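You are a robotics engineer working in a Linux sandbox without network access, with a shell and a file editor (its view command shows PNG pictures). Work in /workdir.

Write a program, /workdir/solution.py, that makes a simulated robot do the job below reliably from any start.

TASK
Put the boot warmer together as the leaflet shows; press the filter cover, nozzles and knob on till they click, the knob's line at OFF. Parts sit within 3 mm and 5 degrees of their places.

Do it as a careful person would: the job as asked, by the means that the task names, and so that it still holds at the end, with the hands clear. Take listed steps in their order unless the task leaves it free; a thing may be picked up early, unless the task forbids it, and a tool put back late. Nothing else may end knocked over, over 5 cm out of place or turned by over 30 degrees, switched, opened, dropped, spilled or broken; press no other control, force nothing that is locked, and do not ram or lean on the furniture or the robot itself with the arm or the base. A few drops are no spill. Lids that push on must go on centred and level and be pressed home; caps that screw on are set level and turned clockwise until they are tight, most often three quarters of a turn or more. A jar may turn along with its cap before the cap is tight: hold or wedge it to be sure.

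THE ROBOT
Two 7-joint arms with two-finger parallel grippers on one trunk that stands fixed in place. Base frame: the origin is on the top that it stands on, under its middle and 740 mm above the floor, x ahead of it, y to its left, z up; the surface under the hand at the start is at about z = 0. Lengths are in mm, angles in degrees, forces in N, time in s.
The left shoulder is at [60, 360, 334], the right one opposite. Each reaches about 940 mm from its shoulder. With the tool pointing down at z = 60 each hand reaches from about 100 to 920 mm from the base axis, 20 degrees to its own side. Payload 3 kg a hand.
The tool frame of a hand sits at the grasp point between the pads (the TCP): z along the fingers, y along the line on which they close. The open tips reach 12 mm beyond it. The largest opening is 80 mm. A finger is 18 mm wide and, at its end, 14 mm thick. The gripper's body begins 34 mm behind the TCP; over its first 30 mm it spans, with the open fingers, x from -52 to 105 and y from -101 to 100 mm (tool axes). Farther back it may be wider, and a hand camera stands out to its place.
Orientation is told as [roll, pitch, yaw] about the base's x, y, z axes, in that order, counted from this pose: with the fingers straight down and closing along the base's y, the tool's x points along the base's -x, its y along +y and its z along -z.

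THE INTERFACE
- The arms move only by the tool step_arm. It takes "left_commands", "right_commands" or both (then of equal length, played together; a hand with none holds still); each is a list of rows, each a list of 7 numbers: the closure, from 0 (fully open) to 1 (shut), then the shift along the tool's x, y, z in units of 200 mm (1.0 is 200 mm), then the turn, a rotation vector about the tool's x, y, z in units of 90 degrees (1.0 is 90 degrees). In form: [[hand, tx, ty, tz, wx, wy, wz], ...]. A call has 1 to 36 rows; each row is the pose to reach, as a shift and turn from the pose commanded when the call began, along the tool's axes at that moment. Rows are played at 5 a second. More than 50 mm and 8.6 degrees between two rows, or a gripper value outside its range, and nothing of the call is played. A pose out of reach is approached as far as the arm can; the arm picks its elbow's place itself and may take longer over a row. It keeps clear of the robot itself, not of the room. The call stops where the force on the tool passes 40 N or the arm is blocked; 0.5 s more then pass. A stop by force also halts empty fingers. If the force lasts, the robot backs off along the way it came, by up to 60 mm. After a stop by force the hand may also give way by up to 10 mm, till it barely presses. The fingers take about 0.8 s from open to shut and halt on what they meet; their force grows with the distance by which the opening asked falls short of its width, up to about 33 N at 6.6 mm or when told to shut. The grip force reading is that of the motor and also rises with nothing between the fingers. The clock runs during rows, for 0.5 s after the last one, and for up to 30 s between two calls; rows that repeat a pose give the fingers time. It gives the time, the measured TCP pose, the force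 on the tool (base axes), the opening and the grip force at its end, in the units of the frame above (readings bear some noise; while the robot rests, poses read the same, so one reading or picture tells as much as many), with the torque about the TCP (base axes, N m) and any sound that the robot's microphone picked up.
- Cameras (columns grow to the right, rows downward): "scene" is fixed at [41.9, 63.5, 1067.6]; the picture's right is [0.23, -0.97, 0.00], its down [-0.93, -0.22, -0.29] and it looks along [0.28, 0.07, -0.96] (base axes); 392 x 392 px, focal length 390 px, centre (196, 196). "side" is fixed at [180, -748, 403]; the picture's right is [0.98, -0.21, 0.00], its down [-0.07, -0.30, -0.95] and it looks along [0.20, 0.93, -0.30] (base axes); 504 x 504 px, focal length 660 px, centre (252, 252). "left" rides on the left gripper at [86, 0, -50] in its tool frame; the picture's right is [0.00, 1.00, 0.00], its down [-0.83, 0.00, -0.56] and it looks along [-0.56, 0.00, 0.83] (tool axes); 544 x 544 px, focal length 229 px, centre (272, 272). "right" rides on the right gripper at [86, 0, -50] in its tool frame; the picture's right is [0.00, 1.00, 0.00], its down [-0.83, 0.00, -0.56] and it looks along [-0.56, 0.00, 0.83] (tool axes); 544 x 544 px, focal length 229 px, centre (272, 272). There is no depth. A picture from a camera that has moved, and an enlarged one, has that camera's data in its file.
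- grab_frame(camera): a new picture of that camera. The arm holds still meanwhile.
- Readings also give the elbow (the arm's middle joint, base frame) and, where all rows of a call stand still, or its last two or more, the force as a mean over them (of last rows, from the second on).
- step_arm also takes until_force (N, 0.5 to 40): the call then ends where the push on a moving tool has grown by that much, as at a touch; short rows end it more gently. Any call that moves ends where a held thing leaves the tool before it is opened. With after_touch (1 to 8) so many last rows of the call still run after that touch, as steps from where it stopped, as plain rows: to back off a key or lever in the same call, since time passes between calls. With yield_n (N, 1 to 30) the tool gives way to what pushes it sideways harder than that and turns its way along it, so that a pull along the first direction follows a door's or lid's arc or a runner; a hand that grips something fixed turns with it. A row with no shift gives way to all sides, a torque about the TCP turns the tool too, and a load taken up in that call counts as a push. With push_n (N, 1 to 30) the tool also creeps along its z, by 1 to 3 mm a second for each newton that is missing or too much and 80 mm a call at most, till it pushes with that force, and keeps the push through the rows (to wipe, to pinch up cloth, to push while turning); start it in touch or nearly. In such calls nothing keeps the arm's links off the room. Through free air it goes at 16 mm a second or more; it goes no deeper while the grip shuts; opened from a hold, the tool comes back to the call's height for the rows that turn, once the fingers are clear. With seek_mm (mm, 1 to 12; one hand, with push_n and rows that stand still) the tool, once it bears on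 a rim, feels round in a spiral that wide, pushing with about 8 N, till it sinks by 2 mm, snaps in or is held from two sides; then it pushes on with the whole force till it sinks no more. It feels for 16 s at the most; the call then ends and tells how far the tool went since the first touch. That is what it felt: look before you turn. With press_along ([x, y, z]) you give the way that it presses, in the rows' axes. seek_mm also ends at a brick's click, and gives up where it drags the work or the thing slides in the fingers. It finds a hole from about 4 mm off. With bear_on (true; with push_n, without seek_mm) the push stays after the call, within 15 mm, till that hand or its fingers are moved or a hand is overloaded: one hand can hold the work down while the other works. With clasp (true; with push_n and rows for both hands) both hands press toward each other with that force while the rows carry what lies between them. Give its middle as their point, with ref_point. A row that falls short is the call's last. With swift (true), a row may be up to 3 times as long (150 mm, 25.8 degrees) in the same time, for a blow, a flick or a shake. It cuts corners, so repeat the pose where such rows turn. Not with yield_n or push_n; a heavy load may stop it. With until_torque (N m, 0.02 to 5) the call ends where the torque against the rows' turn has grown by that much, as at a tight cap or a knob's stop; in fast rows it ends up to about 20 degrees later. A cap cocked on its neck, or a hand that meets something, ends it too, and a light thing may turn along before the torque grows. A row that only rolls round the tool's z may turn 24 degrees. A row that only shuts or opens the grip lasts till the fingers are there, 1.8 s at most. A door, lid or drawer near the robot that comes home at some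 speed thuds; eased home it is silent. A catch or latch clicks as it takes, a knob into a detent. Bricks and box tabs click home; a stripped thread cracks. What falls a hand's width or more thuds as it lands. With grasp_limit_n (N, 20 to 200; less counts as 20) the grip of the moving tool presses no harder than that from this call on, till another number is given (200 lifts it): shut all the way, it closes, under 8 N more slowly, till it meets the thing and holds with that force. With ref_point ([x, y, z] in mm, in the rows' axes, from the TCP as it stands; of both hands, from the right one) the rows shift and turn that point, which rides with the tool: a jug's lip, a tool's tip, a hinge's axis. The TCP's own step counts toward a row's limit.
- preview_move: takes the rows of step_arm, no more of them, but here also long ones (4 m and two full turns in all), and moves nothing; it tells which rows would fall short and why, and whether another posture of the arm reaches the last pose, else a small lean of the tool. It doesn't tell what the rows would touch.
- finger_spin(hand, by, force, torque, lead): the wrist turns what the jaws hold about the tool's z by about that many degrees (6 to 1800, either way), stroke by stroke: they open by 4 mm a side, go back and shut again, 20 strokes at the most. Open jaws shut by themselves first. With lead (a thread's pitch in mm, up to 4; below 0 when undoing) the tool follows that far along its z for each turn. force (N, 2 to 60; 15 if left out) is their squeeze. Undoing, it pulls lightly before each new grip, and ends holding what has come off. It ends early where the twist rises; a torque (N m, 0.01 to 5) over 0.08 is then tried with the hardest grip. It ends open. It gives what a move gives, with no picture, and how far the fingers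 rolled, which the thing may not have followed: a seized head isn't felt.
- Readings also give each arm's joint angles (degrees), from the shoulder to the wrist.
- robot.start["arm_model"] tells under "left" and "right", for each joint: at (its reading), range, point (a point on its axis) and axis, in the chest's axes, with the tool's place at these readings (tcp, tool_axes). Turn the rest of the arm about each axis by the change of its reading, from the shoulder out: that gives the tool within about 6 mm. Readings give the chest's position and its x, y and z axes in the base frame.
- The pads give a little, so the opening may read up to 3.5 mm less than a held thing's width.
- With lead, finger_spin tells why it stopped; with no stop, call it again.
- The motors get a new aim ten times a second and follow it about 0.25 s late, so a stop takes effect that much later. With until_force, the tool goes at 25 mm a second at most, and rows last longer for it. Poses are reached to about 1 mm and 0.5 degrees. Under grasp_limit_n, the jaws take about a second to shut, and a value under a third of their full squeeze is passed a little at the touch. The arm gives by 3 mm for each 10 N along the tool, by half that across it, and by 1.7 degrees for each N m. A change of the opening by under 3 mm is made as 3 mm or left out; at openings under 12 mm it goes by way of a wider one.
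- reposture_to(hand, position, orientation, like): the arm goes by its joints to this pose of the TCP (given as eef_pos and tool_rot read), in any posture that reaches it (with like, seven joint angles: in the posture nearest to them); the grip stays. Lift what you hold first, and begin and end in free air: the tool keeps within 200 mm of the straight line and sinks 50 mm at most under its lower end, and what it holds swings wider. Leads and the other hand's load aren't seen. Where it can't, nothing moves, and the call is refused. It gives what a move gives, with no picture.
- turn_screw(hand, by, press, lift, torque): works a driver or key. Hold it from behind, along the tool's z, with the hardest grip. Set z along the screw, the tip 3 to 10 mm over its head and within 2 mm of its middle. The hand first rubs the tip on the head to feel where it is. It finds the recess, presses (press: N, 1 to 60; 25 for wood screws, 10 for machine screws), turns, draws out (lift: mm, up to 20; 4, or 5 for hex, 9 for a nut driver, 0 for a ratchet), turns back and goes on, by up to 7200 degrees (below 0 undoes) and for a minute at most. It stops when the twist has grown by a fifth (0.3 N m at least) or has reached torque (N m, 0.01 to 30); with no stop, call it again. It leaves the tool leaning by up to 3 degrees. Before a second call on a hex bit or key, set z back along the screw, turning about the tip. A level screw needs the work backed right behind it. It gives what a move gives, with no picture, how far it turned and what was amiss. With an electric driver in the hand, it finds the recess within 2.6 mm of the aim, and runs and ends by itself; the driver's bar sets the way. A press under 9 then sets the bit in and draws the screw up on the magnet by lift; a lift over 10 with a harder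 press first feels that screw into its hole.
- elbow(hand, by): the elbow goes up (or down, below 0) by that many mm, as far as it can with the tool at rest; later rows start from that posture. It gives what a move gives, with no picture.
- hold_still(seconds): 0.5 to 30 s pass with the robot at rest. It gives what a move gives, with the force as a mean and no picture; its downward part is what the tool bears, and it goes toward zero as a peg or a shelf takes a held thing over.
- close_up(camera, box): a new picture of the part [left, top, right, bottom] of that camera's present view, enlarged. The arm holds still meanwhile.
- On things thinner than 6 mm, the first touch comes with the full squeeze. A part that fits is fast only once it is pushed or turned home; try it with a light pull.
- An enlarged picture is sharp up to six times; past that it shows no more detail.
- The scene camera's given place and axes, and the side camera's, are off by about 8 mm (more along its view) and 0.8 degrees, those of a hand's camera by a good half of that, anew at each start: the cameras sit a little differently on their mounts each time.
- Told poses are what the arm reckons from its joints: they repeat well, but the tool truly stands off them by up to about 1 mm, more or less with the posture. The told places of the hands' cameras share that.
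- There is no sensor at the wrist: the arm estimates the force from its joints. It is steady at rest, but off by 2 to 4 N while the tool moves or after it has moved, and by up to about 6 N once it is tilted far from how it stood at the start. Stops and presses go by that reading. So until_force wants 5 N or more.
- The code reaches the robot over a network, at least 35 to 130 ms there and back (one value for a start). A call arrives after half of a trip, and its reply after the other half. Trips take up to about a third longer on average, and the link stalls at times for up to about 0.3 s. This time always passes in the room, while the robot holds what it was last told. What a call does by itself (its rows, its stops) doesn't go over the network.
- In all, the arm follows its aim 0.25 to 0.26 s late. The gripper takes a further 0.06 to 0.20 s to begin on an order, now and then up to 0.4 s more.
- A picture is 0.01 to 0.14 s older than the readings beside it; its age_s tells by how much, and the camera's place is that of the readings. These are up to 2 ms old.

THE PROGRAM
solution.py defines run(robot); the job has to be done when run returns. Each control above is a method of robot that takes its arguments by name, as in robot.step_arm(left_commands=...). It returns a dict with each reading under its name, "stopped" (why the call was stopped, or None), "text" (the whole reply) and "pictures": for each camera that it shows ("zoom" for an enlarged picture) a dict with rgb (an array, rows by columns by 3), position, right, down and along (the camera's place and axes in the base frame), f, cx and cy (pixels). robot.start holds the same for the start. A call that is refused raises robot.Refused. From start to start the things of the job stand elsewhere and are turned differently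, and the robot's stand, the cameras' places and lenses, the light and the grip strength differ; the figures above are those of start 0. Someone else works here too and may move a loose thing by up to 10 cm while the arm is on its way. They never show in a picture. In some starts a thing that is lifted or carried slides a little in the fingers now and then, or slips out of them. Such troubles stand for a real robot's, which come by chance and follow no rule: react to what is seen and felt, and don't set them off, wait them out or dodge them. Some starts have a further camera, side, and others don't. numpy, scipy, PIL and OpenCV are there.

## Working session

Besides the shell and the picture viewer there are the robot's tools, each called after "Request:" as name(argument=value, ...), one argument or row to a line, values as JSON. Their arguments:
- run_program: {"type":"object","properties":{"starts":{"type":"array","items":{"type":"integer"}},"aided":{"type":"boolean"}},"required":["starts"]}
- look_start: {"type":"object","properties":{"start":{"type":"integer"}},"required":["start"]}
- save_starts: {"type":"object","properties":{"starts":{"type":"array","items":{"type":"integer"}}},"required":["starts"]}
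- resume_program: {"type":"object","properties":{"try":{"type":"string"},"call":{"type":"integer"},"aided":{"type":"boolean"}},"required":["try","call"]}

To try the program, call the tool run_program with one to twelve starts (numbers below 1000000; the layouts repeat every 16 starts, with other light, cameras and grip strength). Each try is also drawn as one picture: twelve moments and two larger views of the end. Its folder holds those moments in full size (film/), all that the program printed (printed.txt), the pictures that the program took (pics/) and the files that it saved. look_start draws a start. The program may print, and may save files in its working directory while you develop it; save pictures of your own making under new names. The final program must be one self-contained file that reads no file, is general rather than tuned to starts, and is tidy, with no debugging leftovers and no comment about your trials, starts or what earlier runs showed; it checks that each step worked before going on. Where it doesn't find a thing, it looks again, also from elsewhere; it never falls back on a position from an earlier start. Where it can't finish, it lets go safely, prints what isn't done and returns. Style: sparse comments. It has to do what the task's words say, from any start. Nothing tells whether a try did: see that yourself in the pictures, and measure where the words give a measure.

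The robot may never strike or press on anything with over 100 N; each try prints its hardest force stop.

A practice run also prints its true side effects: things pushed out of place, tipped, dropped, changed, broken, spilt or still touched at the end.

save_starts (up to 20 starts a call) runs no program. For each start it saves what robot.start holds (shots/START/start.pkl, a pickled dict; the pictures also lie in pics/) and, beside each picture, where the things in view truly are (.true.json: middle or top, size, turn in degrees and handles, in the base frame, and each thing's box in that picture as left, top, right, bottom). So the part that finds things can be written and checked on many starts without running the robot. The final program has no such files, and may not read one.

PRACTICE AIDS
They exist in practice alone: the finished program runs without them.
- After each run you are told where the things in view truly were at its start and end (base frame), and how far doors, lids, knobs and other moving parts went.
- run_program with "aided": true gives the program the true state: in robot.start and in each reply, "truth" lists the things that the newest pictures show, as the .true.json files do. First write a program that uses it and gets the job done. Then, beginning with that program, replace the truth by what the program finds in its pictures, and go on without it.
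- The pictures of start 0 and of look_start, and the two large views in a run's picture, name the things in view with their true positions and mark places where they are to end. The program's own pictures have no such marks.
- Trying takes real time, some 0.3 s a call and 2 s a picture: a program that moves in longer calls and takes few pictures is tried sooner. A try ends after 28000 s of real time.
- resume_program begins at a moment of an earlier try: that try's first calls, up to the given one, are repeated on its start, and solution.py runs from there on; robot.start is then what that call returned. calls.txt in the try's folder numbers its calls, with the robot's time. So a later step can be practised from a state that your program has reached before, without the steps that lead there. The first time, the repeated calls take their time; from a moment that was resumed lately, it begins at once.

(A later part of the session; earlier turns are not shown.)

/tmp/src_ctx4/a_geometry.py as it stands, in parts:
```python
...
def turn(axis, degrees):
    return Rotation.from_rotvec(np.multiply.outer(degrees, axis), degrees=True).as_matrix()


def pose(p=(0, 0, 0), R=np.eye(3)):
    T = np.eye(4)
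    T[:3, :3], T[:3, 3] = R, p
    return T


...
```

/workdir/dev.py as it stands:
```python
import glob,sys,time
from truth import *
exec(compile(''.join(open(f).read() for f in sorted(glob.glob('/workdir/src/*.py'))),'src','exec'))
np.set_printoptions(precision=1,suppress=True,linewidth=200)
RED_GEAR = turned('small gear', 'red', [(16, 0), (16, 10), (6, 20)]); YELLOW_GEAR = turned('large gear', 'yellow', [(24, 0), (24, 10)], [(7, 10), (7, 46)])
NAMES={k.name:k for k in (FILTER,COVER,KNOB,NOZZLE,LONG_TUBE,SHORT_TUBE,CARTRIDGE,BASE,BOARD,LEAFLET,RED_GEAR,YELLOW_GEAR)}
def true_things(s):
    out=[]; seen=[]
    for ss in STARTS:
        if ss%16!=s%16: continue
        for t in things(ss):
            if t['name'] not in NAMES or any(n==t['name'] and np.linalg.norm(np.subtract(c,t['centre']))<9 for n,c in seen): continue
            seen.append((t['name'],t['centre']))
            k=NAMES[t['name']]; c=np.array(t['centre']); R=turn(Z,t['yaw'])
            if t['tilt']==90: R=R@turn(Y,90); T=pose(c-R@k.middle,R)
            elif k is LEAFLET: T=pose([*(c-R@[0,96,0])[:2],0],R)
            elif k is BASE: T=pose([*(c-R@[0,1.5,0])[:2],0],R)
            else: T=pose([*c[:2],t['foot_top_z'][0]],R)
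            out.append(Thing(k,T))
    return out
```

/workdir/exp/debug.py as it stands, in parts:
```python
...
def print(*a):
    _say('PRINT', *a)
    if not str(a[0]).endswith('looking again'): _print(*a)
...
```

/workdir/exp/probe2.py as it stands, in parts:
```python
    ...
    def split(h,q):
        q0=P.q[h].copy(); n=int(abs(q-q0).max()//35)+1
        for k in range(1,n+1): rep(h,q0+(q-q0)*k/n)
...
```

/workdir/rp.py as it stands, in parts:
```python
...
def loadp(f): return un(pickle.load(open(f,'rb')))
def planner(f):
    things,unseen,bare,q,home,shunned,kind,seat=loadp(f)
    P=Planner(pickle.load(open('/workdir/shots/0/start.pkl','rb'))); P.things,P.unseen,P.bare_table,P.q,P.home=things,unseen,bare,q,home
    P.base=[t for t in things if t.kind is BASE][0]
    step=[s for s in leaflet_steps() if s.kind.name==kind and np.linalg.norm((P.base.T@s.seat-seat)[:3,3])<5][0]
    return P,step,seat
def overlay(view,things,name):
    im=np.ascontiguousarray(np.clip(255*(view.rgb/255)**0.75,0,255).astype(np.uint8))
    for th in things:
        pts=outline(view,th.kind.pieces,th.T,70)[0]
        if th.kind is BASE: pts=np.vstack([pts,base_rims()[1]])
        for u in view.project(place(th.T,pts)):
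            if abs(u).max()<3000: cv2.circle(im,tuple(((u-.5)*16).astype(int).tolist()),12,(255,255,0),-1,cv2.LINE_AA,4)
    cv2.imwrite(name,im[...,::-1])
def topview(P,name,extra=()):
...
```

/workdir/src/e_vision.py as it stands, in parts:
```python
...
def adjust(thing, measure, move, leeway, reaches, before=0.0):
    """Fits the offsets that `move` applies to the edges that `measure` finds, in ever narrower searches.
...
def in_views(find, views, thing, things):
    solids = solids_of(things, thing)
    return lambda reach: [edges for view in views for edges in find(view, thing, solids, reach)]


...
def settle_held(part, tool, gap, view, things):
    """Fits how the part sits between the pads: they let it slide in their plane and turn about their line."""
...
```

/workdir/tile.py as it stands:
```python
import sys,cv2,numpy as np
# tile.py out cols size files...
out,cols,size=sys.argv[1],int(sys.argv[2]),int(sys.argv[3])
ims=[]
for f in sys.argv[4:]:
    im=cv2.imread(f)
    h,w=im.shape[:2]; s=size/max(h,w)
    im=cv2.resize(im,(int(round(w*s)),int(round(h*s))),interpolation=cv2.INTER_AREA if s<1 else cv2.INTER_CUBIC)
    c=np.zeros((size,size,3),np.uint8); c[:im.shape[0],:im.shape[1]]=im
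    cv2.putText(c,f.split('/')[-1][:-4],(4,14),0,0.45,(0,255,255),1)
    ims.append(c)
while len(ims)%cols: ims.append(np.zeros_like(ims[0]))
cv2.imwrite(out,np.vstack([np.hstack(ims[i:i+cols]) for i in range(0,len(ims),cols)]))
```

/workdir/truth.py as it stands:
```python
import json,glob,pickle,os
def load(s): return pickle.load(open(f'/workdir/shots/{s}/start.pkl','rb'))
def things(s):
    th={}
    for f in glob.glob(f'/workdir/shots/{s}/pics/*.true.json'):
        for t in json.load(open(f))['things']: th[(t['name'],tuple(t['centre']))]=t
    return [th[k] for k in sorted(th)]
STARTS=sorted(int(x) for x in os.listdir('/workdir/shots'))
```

```bash
cd /workdir && grep "TROUBLE #329" -B50 runs/029_start4/debug.txt | cut -c1-150 | head -38; python3 tile.py /tmp/a.png 3 480 runs/029_start4/v323_settle_held_tube.jpg runs/029_start4/v328_settle_held_tube.jpg runs/029_start17/v279_settle_base_base.jpg
```

```text
  #276 t406.6 step l  [412.9 367.6 249.8] F [-0.5 -1.1 -2. ] gap 46.1 0.0   
    stays long tube [ 0.6 -0.4 -0.9] [0.82, 224.0]
== #277 long tube long tube [165.9 439.1  80. ] FIT left tilt 60 z 142 cost 18 5 s
  #278 t413.5 step l  [413.1 367.6 249.7] F [-0.5 -1.2 -2. ] gap 46.1 0.1   
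  #282 t418.7 step l  [167.9 440.7 197.6] F [-0.5  2.  -2.3] gap 46.1 0.0   
    @283 settle_base warmer base -> [370.  231.4   0. ] by [-0.1 -0.7  0. ] [0.  0.  0.5] [0.61, 77.0]
    @283 settle long tube -> [165.9 439.2   0. ] by [0.1 0.2 0. ] [0. 0. 0.] [0.85, 194.0]
    @283 settle short tube -> [243.6 376.2   0. ] by [0.7 0.  0. ] [0. 0. 0.] [0.98, 85.0]
    @283 settle short tube -> [239.9 438.1   0. ] by [ 1.1 -0.2  0. ] [0. 0. 0.] [0.64, 118.0]
    @284 settle long tube -> [166.  439.1   0. ] by [0.1 0.  0. ] [0. 0. 0.] [0.91, 236.0]
  #285 t420.3 step l  [167.2 441.4 186.8] F [-1.3 -1.7  0. ] gap 46.1 0.0   
  #286 t422.8 step l {'until_force': 10} [168.5 440.8 142.5] F [-0.3  0.3 -2.6] gap 46.1 0.2   
  #287 t424.4 step l {'grasp_limit_n': 200} [168.5 440.8 142.5] F [-0.4  0.4 -2.5] gap 30.9 31.2   
  #288 t426.2 step l  [168.5 441.3 197.6] F [-0.3 -1.7 -3.8] gap 30.9 31.3   
    @289 settle_held long tube -> [166.2 439.2  55.5] by [-0.4  0.2  0.3] [ 0. -0.  0.] 0.87
  #295 t436.3 step l  [413.2 273.8 247.7] F [0.9 1.  0. ] gap 30.9 30.6   
    @296 settle_held long tube -> [412.  276.3 105.4] by [ 0.7 -0.6 -0.2] [-0. -0.  0.] 0.81
    @297 settle_base warmer base -> [369.9 234.    0. ] by [-0.2  1.9  0. ] [0.  0.  0.1] [0.77, 431.0]
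  #298 t438.2 step l  [413.6 277.  237.4] F [-1.1 -1.6  1.2] gap 30.9 30.8   
    @300 settle_held long tube -> [421.6 263.7  95.9] by [  8.1 -15.    0.8] [-5.3 -3.   0. ] 0.7
    @300 settle_base warmer base -> [369.8 233.8   0.3] by [-0.1 -0.2  0.3] [0. 0. 0.] [0.77, 459.0]
  #301 t440.5 step l  [412.6 277.  232.4] F [0.4 1.4 2.1] gap 30.9 30.8   
  #302 t441.7 step l  [411.9 278.5 231.3] F [1.5 1.2 1.4] gap 30.9 31.0   
  #303 t442.9 step l {'until_force': 8} [412.  278.4 228.3] F [1.  0.4 2.2] gap 30.9 30.8 touch  
  #304 t460.0 step l {'push_n': 10, 'seek_mm': 3} [412.  279.9 228.1] F [-0.4 -3.6 12.1] gap 30.9 31.0   [-0.6, 1.8, -0.1]
    @305 settle_held long tube -> [411.9 279.8  85.8] by [-0.2  0.5  0.1] [ 0.  0. -0.] 0.87
  #306 t461.6 step l  [410.7 281.8 246.3] F [ 0.2  2.2 -2.1] gap 30.9 31.2   
  #307 t462.8 step l  [412.6 277.9 247.8] F [-2.8  1.7 -0.7] gap 30.9 30.5   
    @308 settle_held long tube -> [412.1 278.6 105.9] by [0.3 0.1 0.3] [ 0.  0. -0.] 0.82
    @309 settle_base warmer base -> [370.  234.5   0. ] by [0.1 0.5 0. ] [0.  0.  0.1] [0.7, 347.0]
  #310 t464.8 step l  [412.3 278.1 236.9] F [0.  0.2 1.9] gap 30.9 30.8   
    @312 settle_held long tube -> [412.7 277.9  94.9] by [-0.  -0.5 -0. ] [-0. -0.  0.] 0.76
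    @312 settle_base warmer base -> [369.7 233.9   0. ] by [-0.2 -0.6  0. ] [ 0.   0.  -0.1] [0.74, 411.0]
  #313 t466.9 step l  [412.4 277.8 231.6] F [-0.3  0.8  1.6] gap 30.9 31.2   
  #314 t468.2 step l {'until_force': 8} [412.7 277.9 227.9] F [0.4 1.5 2.9] gap 30.9 30.8 touch  
  #315 t485.2 step l {'push_n': 10, 'seek_mm': 3} [414.8 276.6 227.7] F [-1.9  1.1  6.9] gap 30.9 31.3   [2.1, -0.9, -0.3]
    @316 settle_held long tube -> [413.8 279.2  86. ] by [-0.1  0.6  0.3] [ 0.  0. -0.] 0.85
  #317 t486.7 step l  [414.7 276.7 245.5] F [ 0.3 -1.5 -1. ] gap 30.9 30.7   
```

View /tmp/a.png

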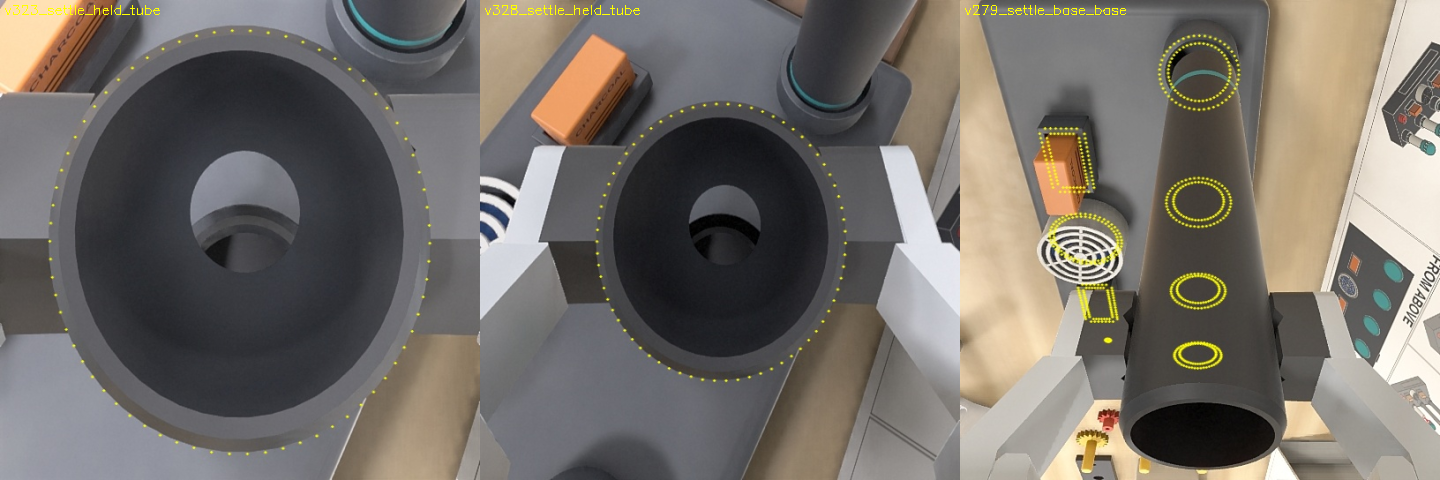

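```bash
cd /workdir && export OMP_NUM_THREADS=1 && cat > /tmp/t5.py <<'E'
import sys; sys.path.insert(0,'/workdir')
from rp import *
import dev
for n in (289,296,300):
    name,part,a,k=loadp(f'/workdir/runs/029_start4/v{n}_settle_held_tube.pkl')
    tool,gap,view,things=a; T0=part.T
    f=dev.adjust
    def g(thing,*b,**k):
        r=f(thing,*b,**k); print(n,r,thing.T[:3,3]-T0[:3,3]); return r
    dev.adjust=g
    overlay(view,[part],f'/tmp/o{n}.png')
    settle_held(part,tool,gap,view,things); dev.adjust=f
E
python3 /tmp/t5.py; python3 tile.py /tmp/a.png 3 480 /tmp/o289.png /tmp/o296.png /tmp/o300.png
```

```text
289 (np.float64(0.8771186440677966), 236) [-0.4  0.2  0.4]
289 (np.float64(0.8771186440677966), 236) [0.3 1.  0.4]
296 (np.float64(0.8135593220338984), 236) [ 0.7 -0.6 -0.2]
296 (np.float64(0.8008474576271186), 236) [ 3.4 -5.4 -0.2]
300 (np.float64(0.6949152542372882), 236) [-0.2 -0.5 -0.1]
300 (np.float64(0.809322033898305), 236) [  8.4 -15.6   0.9]
```

View /tmp/a.png

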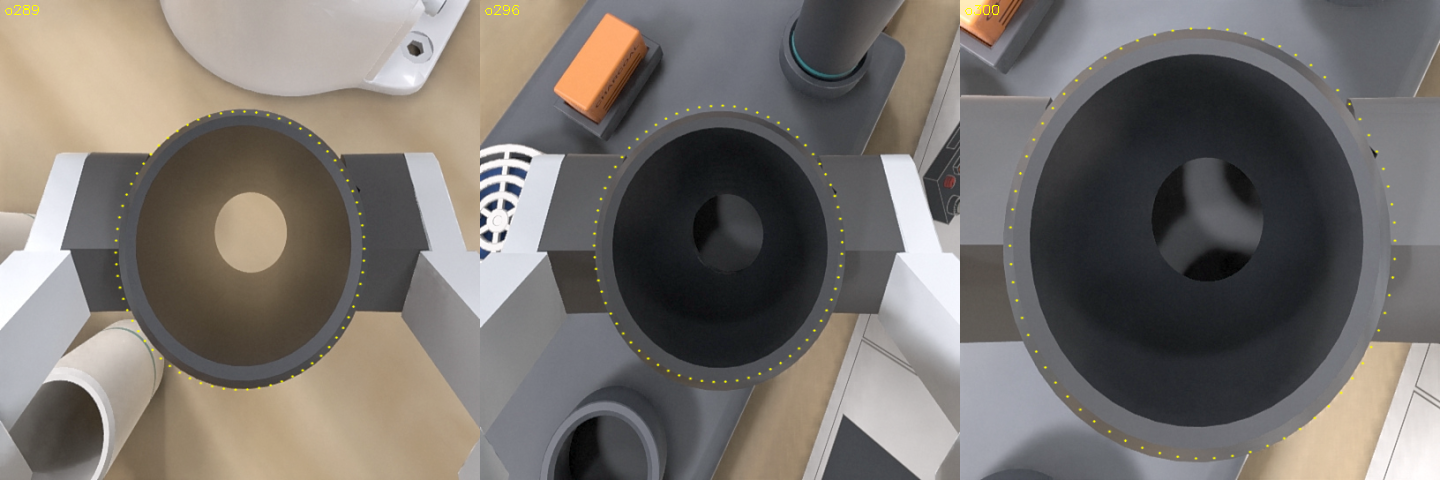

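```bash
cd /workdir && grep -E "^== |'until_force': 38|STOCK" runs/029_start26/debug.txt | cut -c1-140 | head -14; grep -E "'until_force': 38" runs/029_start2[15]/debug.txt | cut -c1-160; cat > solution.py <<'E'
import numpy as np
from scipy.spatial.transform import Rotation
def run(robot):
    r = robot.hold_still(seconds=0.5)
    def step(d, n=3, **k):
        nonlocal r
        R = Rotation.from_euler('xyz', r['left_tool_rot'], degrees=True).as_matrix() @ np.diag([-1., 1, -1])
        v = np.array(d, float) @ R / 200
        r = robot.step_arm(left_commands=[[1, *(v * min(1, (i + 1) / n)).tolist(), 0, 0, 0] for i in range(n + 3)], **k)
        print(d, r['left_eef_pos'], r['left_ft_force'], r['left_torque'], str(r['stopped'])[30:70])
    for i in range(5): step((2, -0.5, 0), 2)
    step((0, 0, 2), 2)
    for i in range(3): step((3, -0.7, 0), 2)
    step((0, 0, 2), 2)
    for i in range(3): step((3, -0.7, 0), 2)
    step((12, -3, 0), 4)
E
```

```text
STOCK #76 base(358,315,43) leaf(596,324,132) boar(379,580,8) nozz(382,83,21) nozz(455,89,21) nozz(472,16,21) nozz(350,-22,21) filt(208,335,1
== #76 air filter short tube [479.  373.7  50. ] ASIDE [580. 660.   0.] left tilt 0 z 84 cost 1 5 s
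== #95 air filter socket [400.2 360.1  73. ] ASIDE [451.4 346.4  60. ] left tilt 0 z 17 cost 7 4 s
  #106 t159.7 step l {'until_force': 38} [407.3 358.3  75.9] F [ 4.6  3.1 -0.2] gap 41.9 41.8 touch  
== #109 air filter socket [405.8 358.1  73. ] ASIDE [451.2 346.   60. ] left tilt 0 z 17 cost 6 4 s
  #118 t177.5 step l {'until_force': 38} [407.6 357.8  75.8] F [ 0.3  4.5 -1.1] gap 41.9 41.9 STOP stopped in row 4 (left hand): the force o
== #121 air filter socket [407.3 357.9  73. ] ASIDE [452.7 345.8  60. ] left tilt 0 z 17 cost 6 4 s
  #130 t194.9 step l {'until_force': 38} [413.  356.9  77.3] F [0.4 3.9 1.7] gap 41.9 42.1 STOP stopped in row 5 (left hand): the force on t
== #133 air filter socket [412.  356.9  73. ] ASIDE [451.6 346.3  60. ] left tilt 0 z 17 cost 6 4 s
  #142 t212.4 step l {'until_force': 38} [417.7 356.1  76.4] F [-0.2  2.6 -0.7] gap 41.9 41.7 STOP stopped in row 5 (left hand): the force o
== #145 air filter socket [417.6 355.7  73. ] ASIDE [452.6 355.7  60. ] left tilt 0 z 17 cost 6 5 s
  #154 t230.6 step l {'until_force': 38} [429.5 355.4  75.4] F [-1.2  1.7 -1.9] gap 41.9 41.9 STOP stopped in row 7 (left hand): the force o
== #157 air filter socket [428.2 355.6  73. ] ASIDE [453.3 348.9  60. ] left tilt 0 z 17 cost 5 4 s
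  #166 t248.7 step l {'until_force': 38} [440.9 353.   77.3] F [-0.4  2.7 -2.2] gap 41.9 41.9 STOP stopped in row 7 (left hand): the force o
runs/029_start21/debug.txt:  #102 t170.6 step r {'until_force': 38} [442.5 247.2  77.9] F [-8.   5.9 -0.6] gap 41.9 34.0   
runs/029_start25/debug.txt:  #88 t134.4 step l {'until_force': 38} [404.5 358.3  77. ] F [ 4.6 -3.6 -0.2] gap 42.1 35.0 touch  
runs/029_start25/debug.txt:  #100 t155.2 step l {'until_force': 38} [449.8 344.6  75.1] F [-7.5  1.3  0.2] gap 41.4 32.8   
```

Request:
resume_program(
  try="029_start26",
  call=117,
)

```text
start 26: the program ran to its end; ended at 200 s after 15 calls; force stops 2, the hardest at 40 N; side effects: bd base is still touched; picture: runs/031_start26/film.png
truly, at the start (base frame, mm): warmer base middle [359.0, 315.0, 43.0], turned -90.0 degrees; long tube middle [125.0, 469.0, 80.0], turned 172.0 degrees; long tube middle [162.0, 541.0, 80.0], turned -1.0 degrees; short tube middle [478.0, 373.0, 50.0], turned -28.0 degrees; short tube middle [206.0, 617.0, 50.0], turned 170.0 degrees; charcoal cartridge middle [181.0, 478.0, 21.0], turned -155.0 degrees; charcoal cartridge middle [120.0, 228.0, 21.0], turned 101.0 degrees; air filter middle [207.0, 335.0, 12.0], turned -46.0 degrees; nozzle middle [382.0, 83.0, 21.0], turned 113.0 degrees; nozzle middle [350.0, -22.0, 21.0], turned -51.0 degrees; nozzle middle [455.0, 89.0, 21.0], turned 85.0 degrees; nozzle middle [471.0, 16.0, 21.0], turned -153.0 degrees; filter cover middle [214.0, 171.0, 14.0], turned -130.0 degrees; timer knob middle [186.0, 72.0, 10.0], turned 157.0 degrees; leaflet middle [620.0, 325.0, 133.0], turned -89.0 degrees; small gear middle [358.0, -123.0, 10.0], turned -79.0 degrees
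truly, at the end (base frame, mm): warmer base middle [391.0, 310.0, 43.0], turned -98.0 degrees; long tube middle [125.0, 469.0, 80.0], turned 172.0 degrees; long tube middle [162.0, 541.0, 80.0], turned -1.0 degrees; short tube middle [580.0, 660.0, 50.0], turned -13.0 degrees; short tube middle [206.0, 617.0, 50.0], turned 170.0 degrees; charcoal cartridge middle [181.0, 478.0, 21.0], turned -155.0 degrees; charcoal cartridge middle [120.0, 228.0, 21.0], turned 101.0 degrees; air filter middle [207.0, 335.0, 12.0], turned -46.0 degrees; nozzle middle [382.0, 83.0, 21.0], turned 113.0 degrees; nozzle middle [350.0, -22.0, 21.0], turned -51.0 degrees; nozzle middle [455.0, 89.0, 21.0], turned 85.0 degrees; nozzle middle [471.0, 16.0, 21.0], turned -153.0 degrees; filter cover middle [214.0, 171.0, 14.0], turned -130.0 degrees; timer knob middle [186.0, 72.0, 10.0], turned 157.0 degrees; leaflet middle [620.0, 325.0, 133.0], turned -89.0 degrees; peg board middle [378.0, 580.0, 18.0], turned -90.0 degrees
(2, -0.5, 0) [406.2, 358.1, 75.8] [-5.5, 5.3, -0.8] [-1.33, 0.16, -0.18] 
(2, -0.5, 0) [407.4, 357.8, 75.5] [-6.5, 4.0, -0.5] [0.55, 0.17, 0.07] 
(2, -0.5, 0) [409.4, 357.2, 75.1] [-7.9, 4.7, -1.1] [-0.85, -0.04, -0.32] 
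(2, -0.5, 0) [411.9, 356.4, 75.2] [-6.1, 4.7, -0.9] [-0.94, -0.06, -0.22] 
(2, -0.5, 0) [413.0, 356.2, 74.9] [0.1, 5.0, -1.2] [-1.16, 0.06, 0.04] the force on the tool passed its limit a
(0, 0, 2) [412.5, 356.3, 75.4] [0.1, 5.8, -1.7] [-1.21, 0.27, 0.0] 
(3, -0.7, 0) [414.9, 355.2, 76.2] [-1.9, 1.8, -5.7] [-0.14, 0.07, 0.19] 
(3, -0.7, 0) [417.8, 354.8, 76.3] [-6.3, 4.7, -1.9] [-0.99, 0.16, -0.05] 
(3, -0.7, 0) [421.1, 354.2, 76.6] [-5.3, 4.7, -1.3] [-1.23, 0.15, -0.06] 
(0, 0, 2) [421.6, 354.3, 77.1] [-1.2, 0.9, -6.3] [0.54, 0.12, 0.19] 
(3, -0.7, 0) [424.1, 353.3, 77.6] [-5.2, 3.1, -1.6] [-1.1, 0.31, 0.06] 
(3, -0.7, 0) [426.5, 352.6, 77.8] [-5.1, 3.0, -1.6] [-0.93, 0.05, 0.08] the force on the tool passed its limit a
(3, -0.7, 0) [427.4, 352.2, 77.5] [-8.6, 2.9, -1.7] [0.46, -0.01, 0.17] 
(12, -3, 0) [440.2, 349.2, 77.0] [-4.3, 4.7, -0.2] [-0.97, 0.14, 0.32]
```

```bash
cd /workdir && cat > solution.py <<'E'
import numpy as np
from scipy.spatial.transform import Rotation
def run(robot):
    r = robot.step_arm(left_commands=[[1, 0, 0, 0, 0, 0, 0]] * 3, grasp_limit_n=20)
    print(r['left_tool_rot'], r['left_finger_gap'], r['left_gripper_force'])
    def step(d, n=3, **k):
        nonlocal r
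        R = Rotation.from_euler('xyz', r['left_tool_rot'], degrees=True).as_matrix() @ np.diag([-1., 1, -1])
        v = np.array(d, float) @ R / 200
        r = robot.step_arm(left_commands=[[1, *(v * min(1, (i + 1) / n)).tolist(), 0, 0, 0] for i in range(n + 2)], **k)
        print(d, r['left_eef_pos'], r['left_ft_force'], r['left_torque'], r['left_finger_gap'], str(r['stopped'])[30:70])
    for i in range(3):
        step((40, -10, 0), 14, until_force=20)
        step((-40, 10, 0), 14, until_force=20)
E
```

```text
(no output)
```

Request:
resume_program(
  try="029_start26",
  call=116,
)

```text
start 26: the program ran to its end; ended at 191 s after 7 calls; force stops 0; side effects: bd base is still touched; picture: runs/032_start26/film.png
truly, at the start (base frame, mm): warmer base middle [359.0, 315.0, 43.0], turned -90.0 degrees; long tube middle [125.0, 469.0, 80.0], turned 172.0 degrees; long tube middle [162.0, 541.0, 80.0], turned -1.0 degrees; short tube middle [478.0, 373.0, 50.0], turned -28.0 degrees; short tube middle [206.0, 617.0, 50.0], turned 170.0 degrees; charcoal cartridge middle [181.0, 478.0, 21.0], turned -155.0 degrees; charcoal cartridge middle [120.0, 228.0, 21.0], turned 101.0 degrees; air filter middle [207.0, 335.0, 12.0], turned -46.0 degrees; nozzle middle [382.0, 83.0, 21.0], turned 113.0 degrees; nozzle middle [350.0, -22.0, 21.0], turned -51.0 degrees; nozzle middle [455.0, 89.0, 21.0], turned 85.0 degrees; nozzle middle [471.0, 16.0, 21.0], turned -153.0 degrees; filter cover middle [214.0, 171.0, 14.0], turned -130.0 degrees; timer knob middle [186.0, 72.0, 10.0], turned 157.0 degrees; leaflet middle [620.0, 325.0, 133.0], turned -89.0 degrees; small gear middle [358.0, -123.0, 10.0], turned -79.0 degrees
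truly, at the end (base frame, mm): warmer base middle [330.0, 320.0, 43.0], turned -81.0 degrees; long tube middle [125.0, 469.0, 80.0], turned 172.0 degrees; long tube middle [162.0, 541.0, 80.0], turned -1.0 degrees; short tube middle [580.0, 660.0, 50.0], turned -13.0 degrees; short tube middle [206.0, 617.0, 50.0], turned 170.0 degrees; charcoal cartridge middle [181.0, 478.0, 21.0], turned -155.0 degrees; charcoal cartridge middle [120.0, 228.0, 21.0], turned 101.0 degrees; air filter middle [207.0, 335.0, 12.0], turned -46.0 degrees; nozzle middle [382.0, 83.0, 21.0], turned 113.0 degrees; nozzle middle [350.0, -22.0, 21.0], turned -51.0 degrees; nozzle middle [455.0, 89.0, 21.0], turned 85.0 degrees; nozzle middle [471.0, 16.0, 21.0], turned -153.0 degrees; filter cover middle [214.0, 171.0, 14.0], turned -130.0 degrees; timer knob middle [186.0, 72.0, 10.0], turned 157.0 degrees; peg board middle [378.0, 580.0, 18.0], turned -90.0 degrees; leaflet middle [620.0, 325.0, 133.0], turned -89.0 degrees
[0.0, 0.0, -1.4] 41.9 16.8
(40, -10, 0) [413.7, 356.5, 75.7] [2.8, 1.5, -0.9] [0.38, 0.14, 0.16] 41.9 the force on the tool changed by as much
(-40, 10, 0) [375.9, 366.5, 76.1] [-3.8, 3.9, -0.4] [-0.08, 0.06, 0.02] 41.9  the force on the tool changed by as muc
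(40, -10, 0) [379.3, 365.9, 75.2] [4.6, 4.3, 1.1] [-0.46, 0.32, -0.05] 41.9 the force on the tool changed by as much
(-40, 10, 0) [371.4, 367.8, 76.0] [-5.4, 6.7, 0.2] [-0.5, 0.24, -0.15] 41.6 the force on the tool changed by as much
(40, -10, 0) [384.2, 363.8, 75.6] [3.1, 2.3, -1.8] [-0.28, -0.08, 0.23] 41.9 the force on the tool changed by as much
(-40, 10, 0) [363.1, 370.1, 76.1] [-6.8, 5.0, 1.3] [-0.59, 0.06, -0.26] 41.3 the force on the tool changed by as much
```

```bash
cd /workdir && export OMP_NUM_THREADS=1; grep -E "STOCK|confirm" runs/029_start25/debug.txt | cut -c1-420 | head -9; grep -E "STOCK #(501|505|5[0-9][0-9])" runs/029_start4/debug.txt | cut -c1-420 | head -1;  ls runs/029_start25/p3*.pkl runs/029_start4/p5*.pkl; cat > /tmp/t6.py <<'E'
import sys; sys.path.insert(0,'/workdir')
from rp import *
for f,o in zip(sys.argv[1:],'ab'):
    P,step,seat=planner(f); topview(P,f'/tmp/t{o}.png')
E
python3 /tmp/t6.py runs/029_start25/p345.pkl runs/029_start4/p505.pkl;  python3 tile.py /tmp/a.png 2 760 /tmp/ta.png /tmp/tb.png
```

```text
  confirm timer knob [156.8 141.1  10. ] 1.84 True
  confirm short tube [224.9 540.6  16. ] 1.52 True
STOCK #78 base(357,315,43) leaf(594,339,132) boar(372,578,8) nozz(415,-22,21) nozz(366,86,21) nozz(457,98,21) nozz(530,66,21) filt(216,393,12) cart(596,627,21) cart(489,675,21) knob(157,141,10) long(475,510,80) long(188,483,80) cove(183,258,14) shor~(225,541,16) shor(156,591,50)
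  confirm short tube [224.8 540.3  16. ] 1.52 True
STOCK #411 base(394,309,43) leaf(594,339,132) boar(372,578,8) nozz(415,-23,21) nozz(457,98,21) nozz(530,66,21) nozz(366,86,21) shor~(225,540,16)
  confirm short tube [225.2 540.1  16. ] 1.53 True
STOCK #476 base(394,309,43) leaf(594,339,132) boar(372,578,8) nozz(415,-23,21) nozz(458,98,21) nozz(530,66,21) nozz(366,86,21) shor~(225,540,16)
  confirm short tube [224.9 540.4  16. ] 1.53 True
STOCK #541 base(394,309,43) leaf(594,339,132) boar(372,578,8) nozz(415,-23,21) nozz(530,66,21) nozz(366,86,21) nozz(457,98,21) shor~(225,540,16)
STOCK #505 base(369,232,43) leaf(559,271,132) boar(377,479,8) nozz(495,-111,21) nozz(323,-1,21) nozz(407,4,21) nozz(296,-112,21) long(148,423,80) shor(243,376,50) shor(239,438,50)
runs/029_start25/p317.pkl
runs/029_start25/p345.pkl
runs/029_start4/p505.pkl
runs/029_start4/p558.pkl
```

View /tmp/a.png

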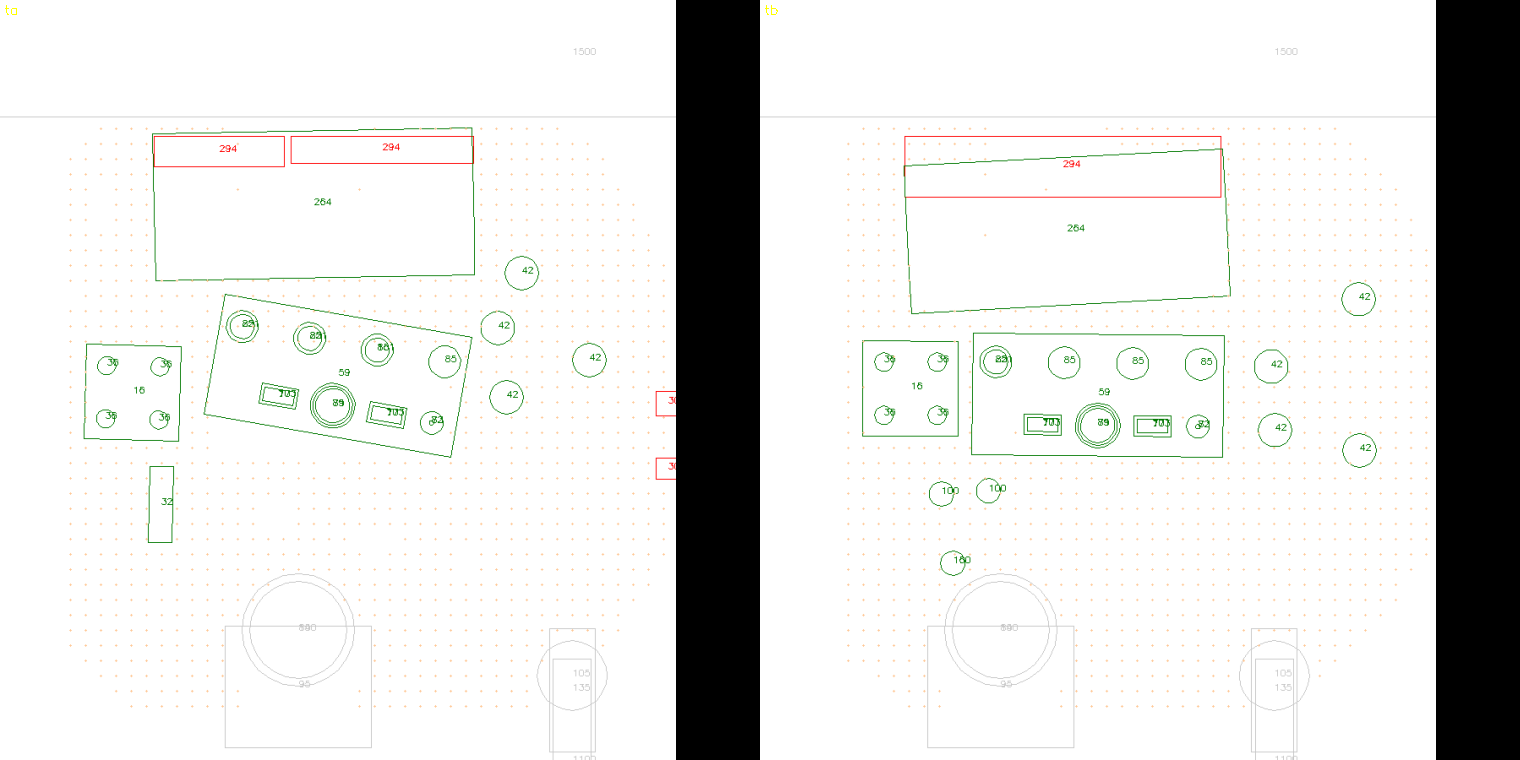

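```bash
cd /workdir && cat > t_log.py <<'E'
import re,sys,glob,numpy as np,collections
S=collections.defaultdict(list)
for f in sorted(glob.glob(f'runs/{sys.argv[1]}_start*/debug.txt')):
    s=f.split('start')[1].split('/')[0]
    for l in open(f):
        m=re.match(r'\s+@(\d+) (\w+) (.*?) -> \[(.*?)\] by \[(.*?)\] \[(.*?)\] (.*)',l)
        if m:
            n,fn,kind,p,d,r,res=m.groups(); d=np.array(d.split(),float); r=np.array(r.split(),float); res=np.atleast_1d(eval(res)) if res.strip() else [1]
            if fn=='settle_held':
                S[fn,kind].append(res[0])
                if np.linalg.norm(d)>2.2 or np.linalg.norm(r)>1.5 or res[0]<0.5: print(s,n,kind,d,r,res)
            elif fn.startswith('settle') and len(res)>1 and res[1]>40: S[fn,kind].append(res[0])
            elif fn=='knob_line' and not res[0]: print(s,n,'no line')
        m=re.match(r'\s+stays (.*?) \[(.*?)\] \[(.*?),',l)
        if m: S['stays',m[1]].append(float(m[3])); S['staysz',m[1]].append(float(m[2].split()[2]))
for k,v in sorted(S.items()): print(k,len(v),np.round(np.percentile(v,[0,5,50,100]),2))
E
python3 t_log.py 029
```

```text
17 72 air filter [2.8 0.1 1.7] [-1.4 -2.5 -0. ] [0.9]
17 128 charcoal cartridge [-1.5  1.2 -1.1] [ 0. -0.  0.] [0.98]
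17 528 nozzle [ 0.5 -0.1 -5.3] [-2.2 -2.3 -0. ] [0.82]
2 99 filter cover [-0.3 -0.4  0.2] [-1.3 -1.3 -0. ] [0.81]
2 440 nozzle [ 0.7 -0.1  0.1] [-1.1 -2.  -0. ] [0.88]
21 135 air filter [ 1.9 -3.   2.4] [-1.9 -2.4  0. ] [0.81]
21 314 long tube [  9.8 -12.6   1.1] [-4.6 -3.5  0. ] [0.73]
25 226 charcoal cartridge [ 0.5  0.1 -2.3] [-0.  -0.1  0. ] [1.]
26 196 air filter [ 3.6 -0.1  0.7] [-1.5 -1.5  0. ] [0.9]
26 210 air filter [-0.7  3.5  3.3] [8.1 1.1 0. ] [0.65]
26 213 air filter [ 0.1  1.1 -1.9] [6.  0.7 0. ] [0.9]
26 223 air filter [-0.5  4.6  1.4] [8.6 1.1 0. ] [0.9]
26 235 air filter [-0.1  1.2  1.3] [ 6.2  0.8 -0. ] [0.86]
3 349 long tube [16.3 -9.9  1.2] [-3.6 -6.  -0.1] [0.75]
3 461 long tube [16.1 -9.7  1.2] [-3.5 -5.9 -0. ] [0.74]
3 469 long tube [-0.2  0.2 -3.4] [-0.  -0.1 -0. ] [0.92]
3 560 nozzle [-1.  -0.7  0.6] [-1.7  1.7 -0. ] [0.9]
4 85 air filter [ 1.4 -2.5  2.5] [-0.7 -2.7  0. ] [0.9]
4 300 long tube [  8.1 -15.    0.8] [-5.3 -3.   0. ] [0.7]
4 416 long tube [ 10.5 -18.5   1.4] [-6.7 -3.8 -0. ] [0.72]
('settle', 'air filter') 18 [0.96 0.99 1.   1.  ]
('settle', 'charcoal cartridge') 36 [0.6  0.71 0.86 1.  ]
('settle', 'filter cover') 19 [0.84 0.87 0.97 1.  ]
('settle', 'long tube') 77 [0.5  0.57 0.81 1.  ]
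('settle', 'nozzle') 79 [0.72 0.77 0.93 1.  ]
('settle', 'short tube') 82 [0.49 0.64 0.84 1.  ]
('settle', 'timer knob') 29 [0.16 0.55 0.89 1.  ]
('settle', 'warmer base') 8 [0.21 0.21 0.26 0.33]
('settle_base', 'warmer base') 239 [0.47 0.61 0.75 1.  ]
('settle_held', 'air filter') 40 [0.62 0.8  0.98 1.  ]
('settle_held', 'charcoal cartridge') 58 [0.92 0.95 0.99 1.  ]
('settle_held', 'filter cover') 21 [0.81 0.81 0.94 1.  ]
('settle_held', 'long tube') 106 [0.63 0.7  0.84 0.99]
('settle_held', 'nozzle') 62 [0.82 0.87 0.94 1.  ]
('settle_held', 'short tube') 54 [0.79 0.81 0.92 1.  ]
('settle_held', 'timer knob') 23 [0.93 0.97 1.   1.  ]
('stays', 'air filter') 7 [0.91 0.93 1.   1.  ]
('stays', 'charcoal cartridge') 14 [0.95 0.96 1.   1.  ]
('stays', 'long tube') 13 [0.46 0.54 0.87 0.95]
('stays', 'short tube') 11 [0.9  0.93 0.99 1.  ]
('staysz', 'air filter') 7 [0.   0.06 0.4  0.8 ]
('staysz', 'charcoal cartridge') 14 [-1.6  -1.21 -0.4   0.9 ]
('staysz', 'long tube') 13 [-6.8  -4.88 -0.6   0.5 ]
('staysz', 'short tube') 11 [-0.5 -0.4  0.1  1.3]
```

```bash
cd /workdir && grep -B7 -A12 "@528 settle_held" runs/029_start17/debug.txt | cut -c1-150; grep -B4 -A2 "@469 settle_held" runs/029_start3/debug.txt | cut -c1-150; f=$(ls runs/029_start17/v*settle_held_nozz.jpg | grep -B1 -A1 v528); python3 tile.py /tmp/a.png 5 300 $f runs/029_start26/v210_settle_held_filt.jpg runs/029_start4/v085_settle_held_filt.jpg
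```

```text
    @518 settle nozzle -> [ 374.2 -191.2    0. ] by [-1.2  0.1  0. ] [0. 0. 0.] [0.85, 91.0]
  #519 t748.6 step r  [ 374.6 -191.2   70.2] F [0.1 0.7 3. ] gap 58.3 0.0   
  #520 t751.2 step r {'until_force': 10} [ 375.  -191.    24.8] F [-0.2  0.5  1.1] gap 58.3 0.0   
  #521 t752.9 step r {'grasp_limit_n': 200} [ 375.  -191.1   24.9] F [-0.2  0.4  1.3] gap 42.8 32.1   
  #522 t754.7 step r  [ 374.2 -191.2   80.3] F [ 0.   0.3 -2.3] gap 42.8 32.4   
    @523 settle_held nozzle -> [ 372.7 -191.5   55.5] by [-1.4 -0.1  0.1] [-0.1 -0.  -0. ] 0.9
  #527 t761.1 step r  [399.9  70.9 206.7] F [-0.1 -1.  -0.2] gap 42.5 31.4   
    @528 settle_held nozzle -> [399.7  69.6 176.6] by [ 0.5 -0.1 -5.3] [-2.2 -2.3 -0. ] 0.82
    @529 settle_base warmer base -> [356.6 114.6   0. ] by [-0.2 -0.5  0. ] [0. 0. 0.] [0.64, 583.0]
  #530 t763.2 step r  [400.7  70.  201.7] F [-1.1  1.5  1.4] gap 42.5 31.3   
    @532 settle_held nozzle -> [399.2  69.7 172. ] by [-0.  -0.1  0.4] [-0. -0. -0.] 0.92
    @532 settle short tube -> [398.7  69.   62. ] by [-0.1 -0.8  0. ] [0. 0. 0.] [0.8, 100.0]
  #533 t765.0 step r  [400.   69.3 195.1] F [-1.5  0.5  1.4] gap 42.5 31.5   
  #534 t767.1 step r {'until_force': 8} [400.2  69.8 183.9] F [-0.4 -1.2  0. ] gap 42.5 31.4 touch  
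  #535 t769.6 step r {'push_n': 29} [400.9  71.1 177.8] F [-5.2 -3.3 28.2] gap 42.5 31.2  HEARD snap 
  #536 t772.1 step r  [400.8  71.  177.9] F [-0.4  0.5  0.1] gap 57.6 0.1   
  #537 t773.4 step r  [400.   69.3 198.5] F [ 0.  1. -1.] gap 57.6 0.0   
== #537 nozzle nozzle [ 454.1 -123.1   21. ] FIT right tilt 0 z 26 cost 3 2 s
  #538 t776.7 step r  [399.9  69.3 198.5] F [ 0.   0.9 -1. ] gap 57.6 0.1   
  #542 t782.0 step r  [ 453.7 -122.5   81.1] F [-0.2 -0.7  0.2] gap 57.6 0.1   
  #465 t689.3 step l {'push_n': 10, 'seek_mm': 3} [368.6 177.  226.8] F [-2.9 -0.3  7.9] gap 30.8 28.3   [-1.0, 2.0, -0.2]
    @466 settle_held long tube -> [367.2 177.   85.7] by [-1.1  0.4  1. ] [ 0.  0. -0.] 0.91
  #467 t690.5 step l  [368.1 177.6 243.5] F [-0.8  1.8 -0.3] gap 30.8 28.4   
  #468 t691.6 step l  [370.6 175.5 246.9] F [-2.5  3.4  0.1] gap 30.8 27.6   
    @469 settle_held long tube -> [369.2 177.2 102.4] by [-0.2  0.2 -3.4] [-0.  -0.1 -0. ] 0.92
    @470 settle_base warmer base -> [327.  131.9   0. ] by [-0.1  0.1  0. ] [ 0.  0. -0.] [0.69, 458.0]
  #471 t693.3 step l  [371.5 175.6 240.3] F [-2.4  1.5  1.2] gap 30.8 27.8   
```

View /tmp/a.png

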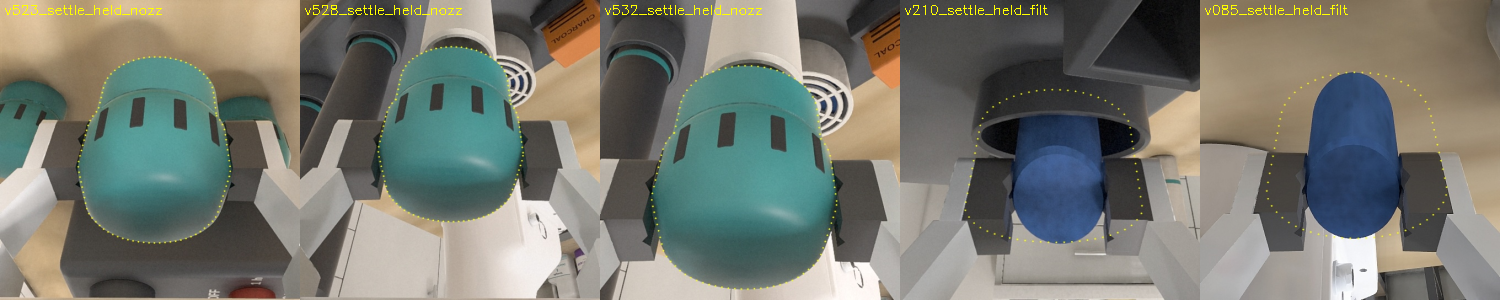

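```bash
cd /workdir && export OMP_NUM_THREADS=1 && cat > /tmp/t7.py <<'E'
import sys; sys.path.insert(0,'/workdir')
from rp import *
import glob
fs=[]
for s in (2,3,4,7,17,21,25,26):
    f=sorted(glob.glob(f'/workdir/runs/029_start{s}/v*_settle_held_filt.pkl'))[0]
    name,part,a,k=loadp(f); tool,gap,view,things=a; T0=part.T; grip=np.linalg.inv(tool)@T0
    # axes of the part's frame aligned with the closing line
    y=T0[:3,:3].T@tool[:3,1]; A=pose((0,0,12),turn(Z,np.degrees(np.arctan2(y[1],y[0]))-90))
    def move(o): part.T=T0@A@pose((o[3],o[4],0))@np.diag([1+o[0],gap/45+o[1],1+o[2],1])@np.linalg.inv(A)
    best=[None]
    def mv(o): best[0]=o; move(o)
    r=adjust(part,in_views(all_edges,[view],part,things),mv,(0.1,0.1,0.1,1,1),(6,2,1.2,0.8))
    print(s,'gap',gap,'tilt',round(np.degrees(np.arccos(-grip[2,2]))),np.round(best[0],3).tolist(),np.round(r,2).tolist())
    overlay(view,[part],f'/tmp/f{s}.png'); fs.append(f'/tmp/f{s}.png')
E
python3 /tmp/t7.py; python3 tile.py /tmp/a.png 4 360 /tmp/f{2,3,4,26}.png
```

```text
2 gap 24.0 tilt 30 [0.022, 0.038, -0.0, -0.389, -1.417] [0.71, 45.0]
3 gap 24.8 tilt 15 [-0.043, 0.013, 0.062, 1.708, -0.346] [1.0, 44.0]
4 gap 23.9 tilt 0 [-0.025, 0.026, 0.054, 1.275, 1.183] [1.0, 46.0]
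7 gap 23.7 tilt 0 [-0.034, 0.022, 0.056, 1.626, -0.416] [1.0, 43.0]
17 gap 24.1 tilt 0 [-0.001, 0.02, 0.0, -0.012, -0.799] [1.0, 46.0]
21 gap 23.4 tilt 30 [-0.004, 0.015, -0.009, 0.075, 0.61] [1.0, 48.0]
25 gap 23.7 tilt 30 [-0.005, 0.021, 0.006, 0.515, -0.175] [1.0, 43.0]
26 gap 23.7 tilt 15 [0.015, 0.018, -0.029, -0.272, -1.443] [1.0, 47.0]
```

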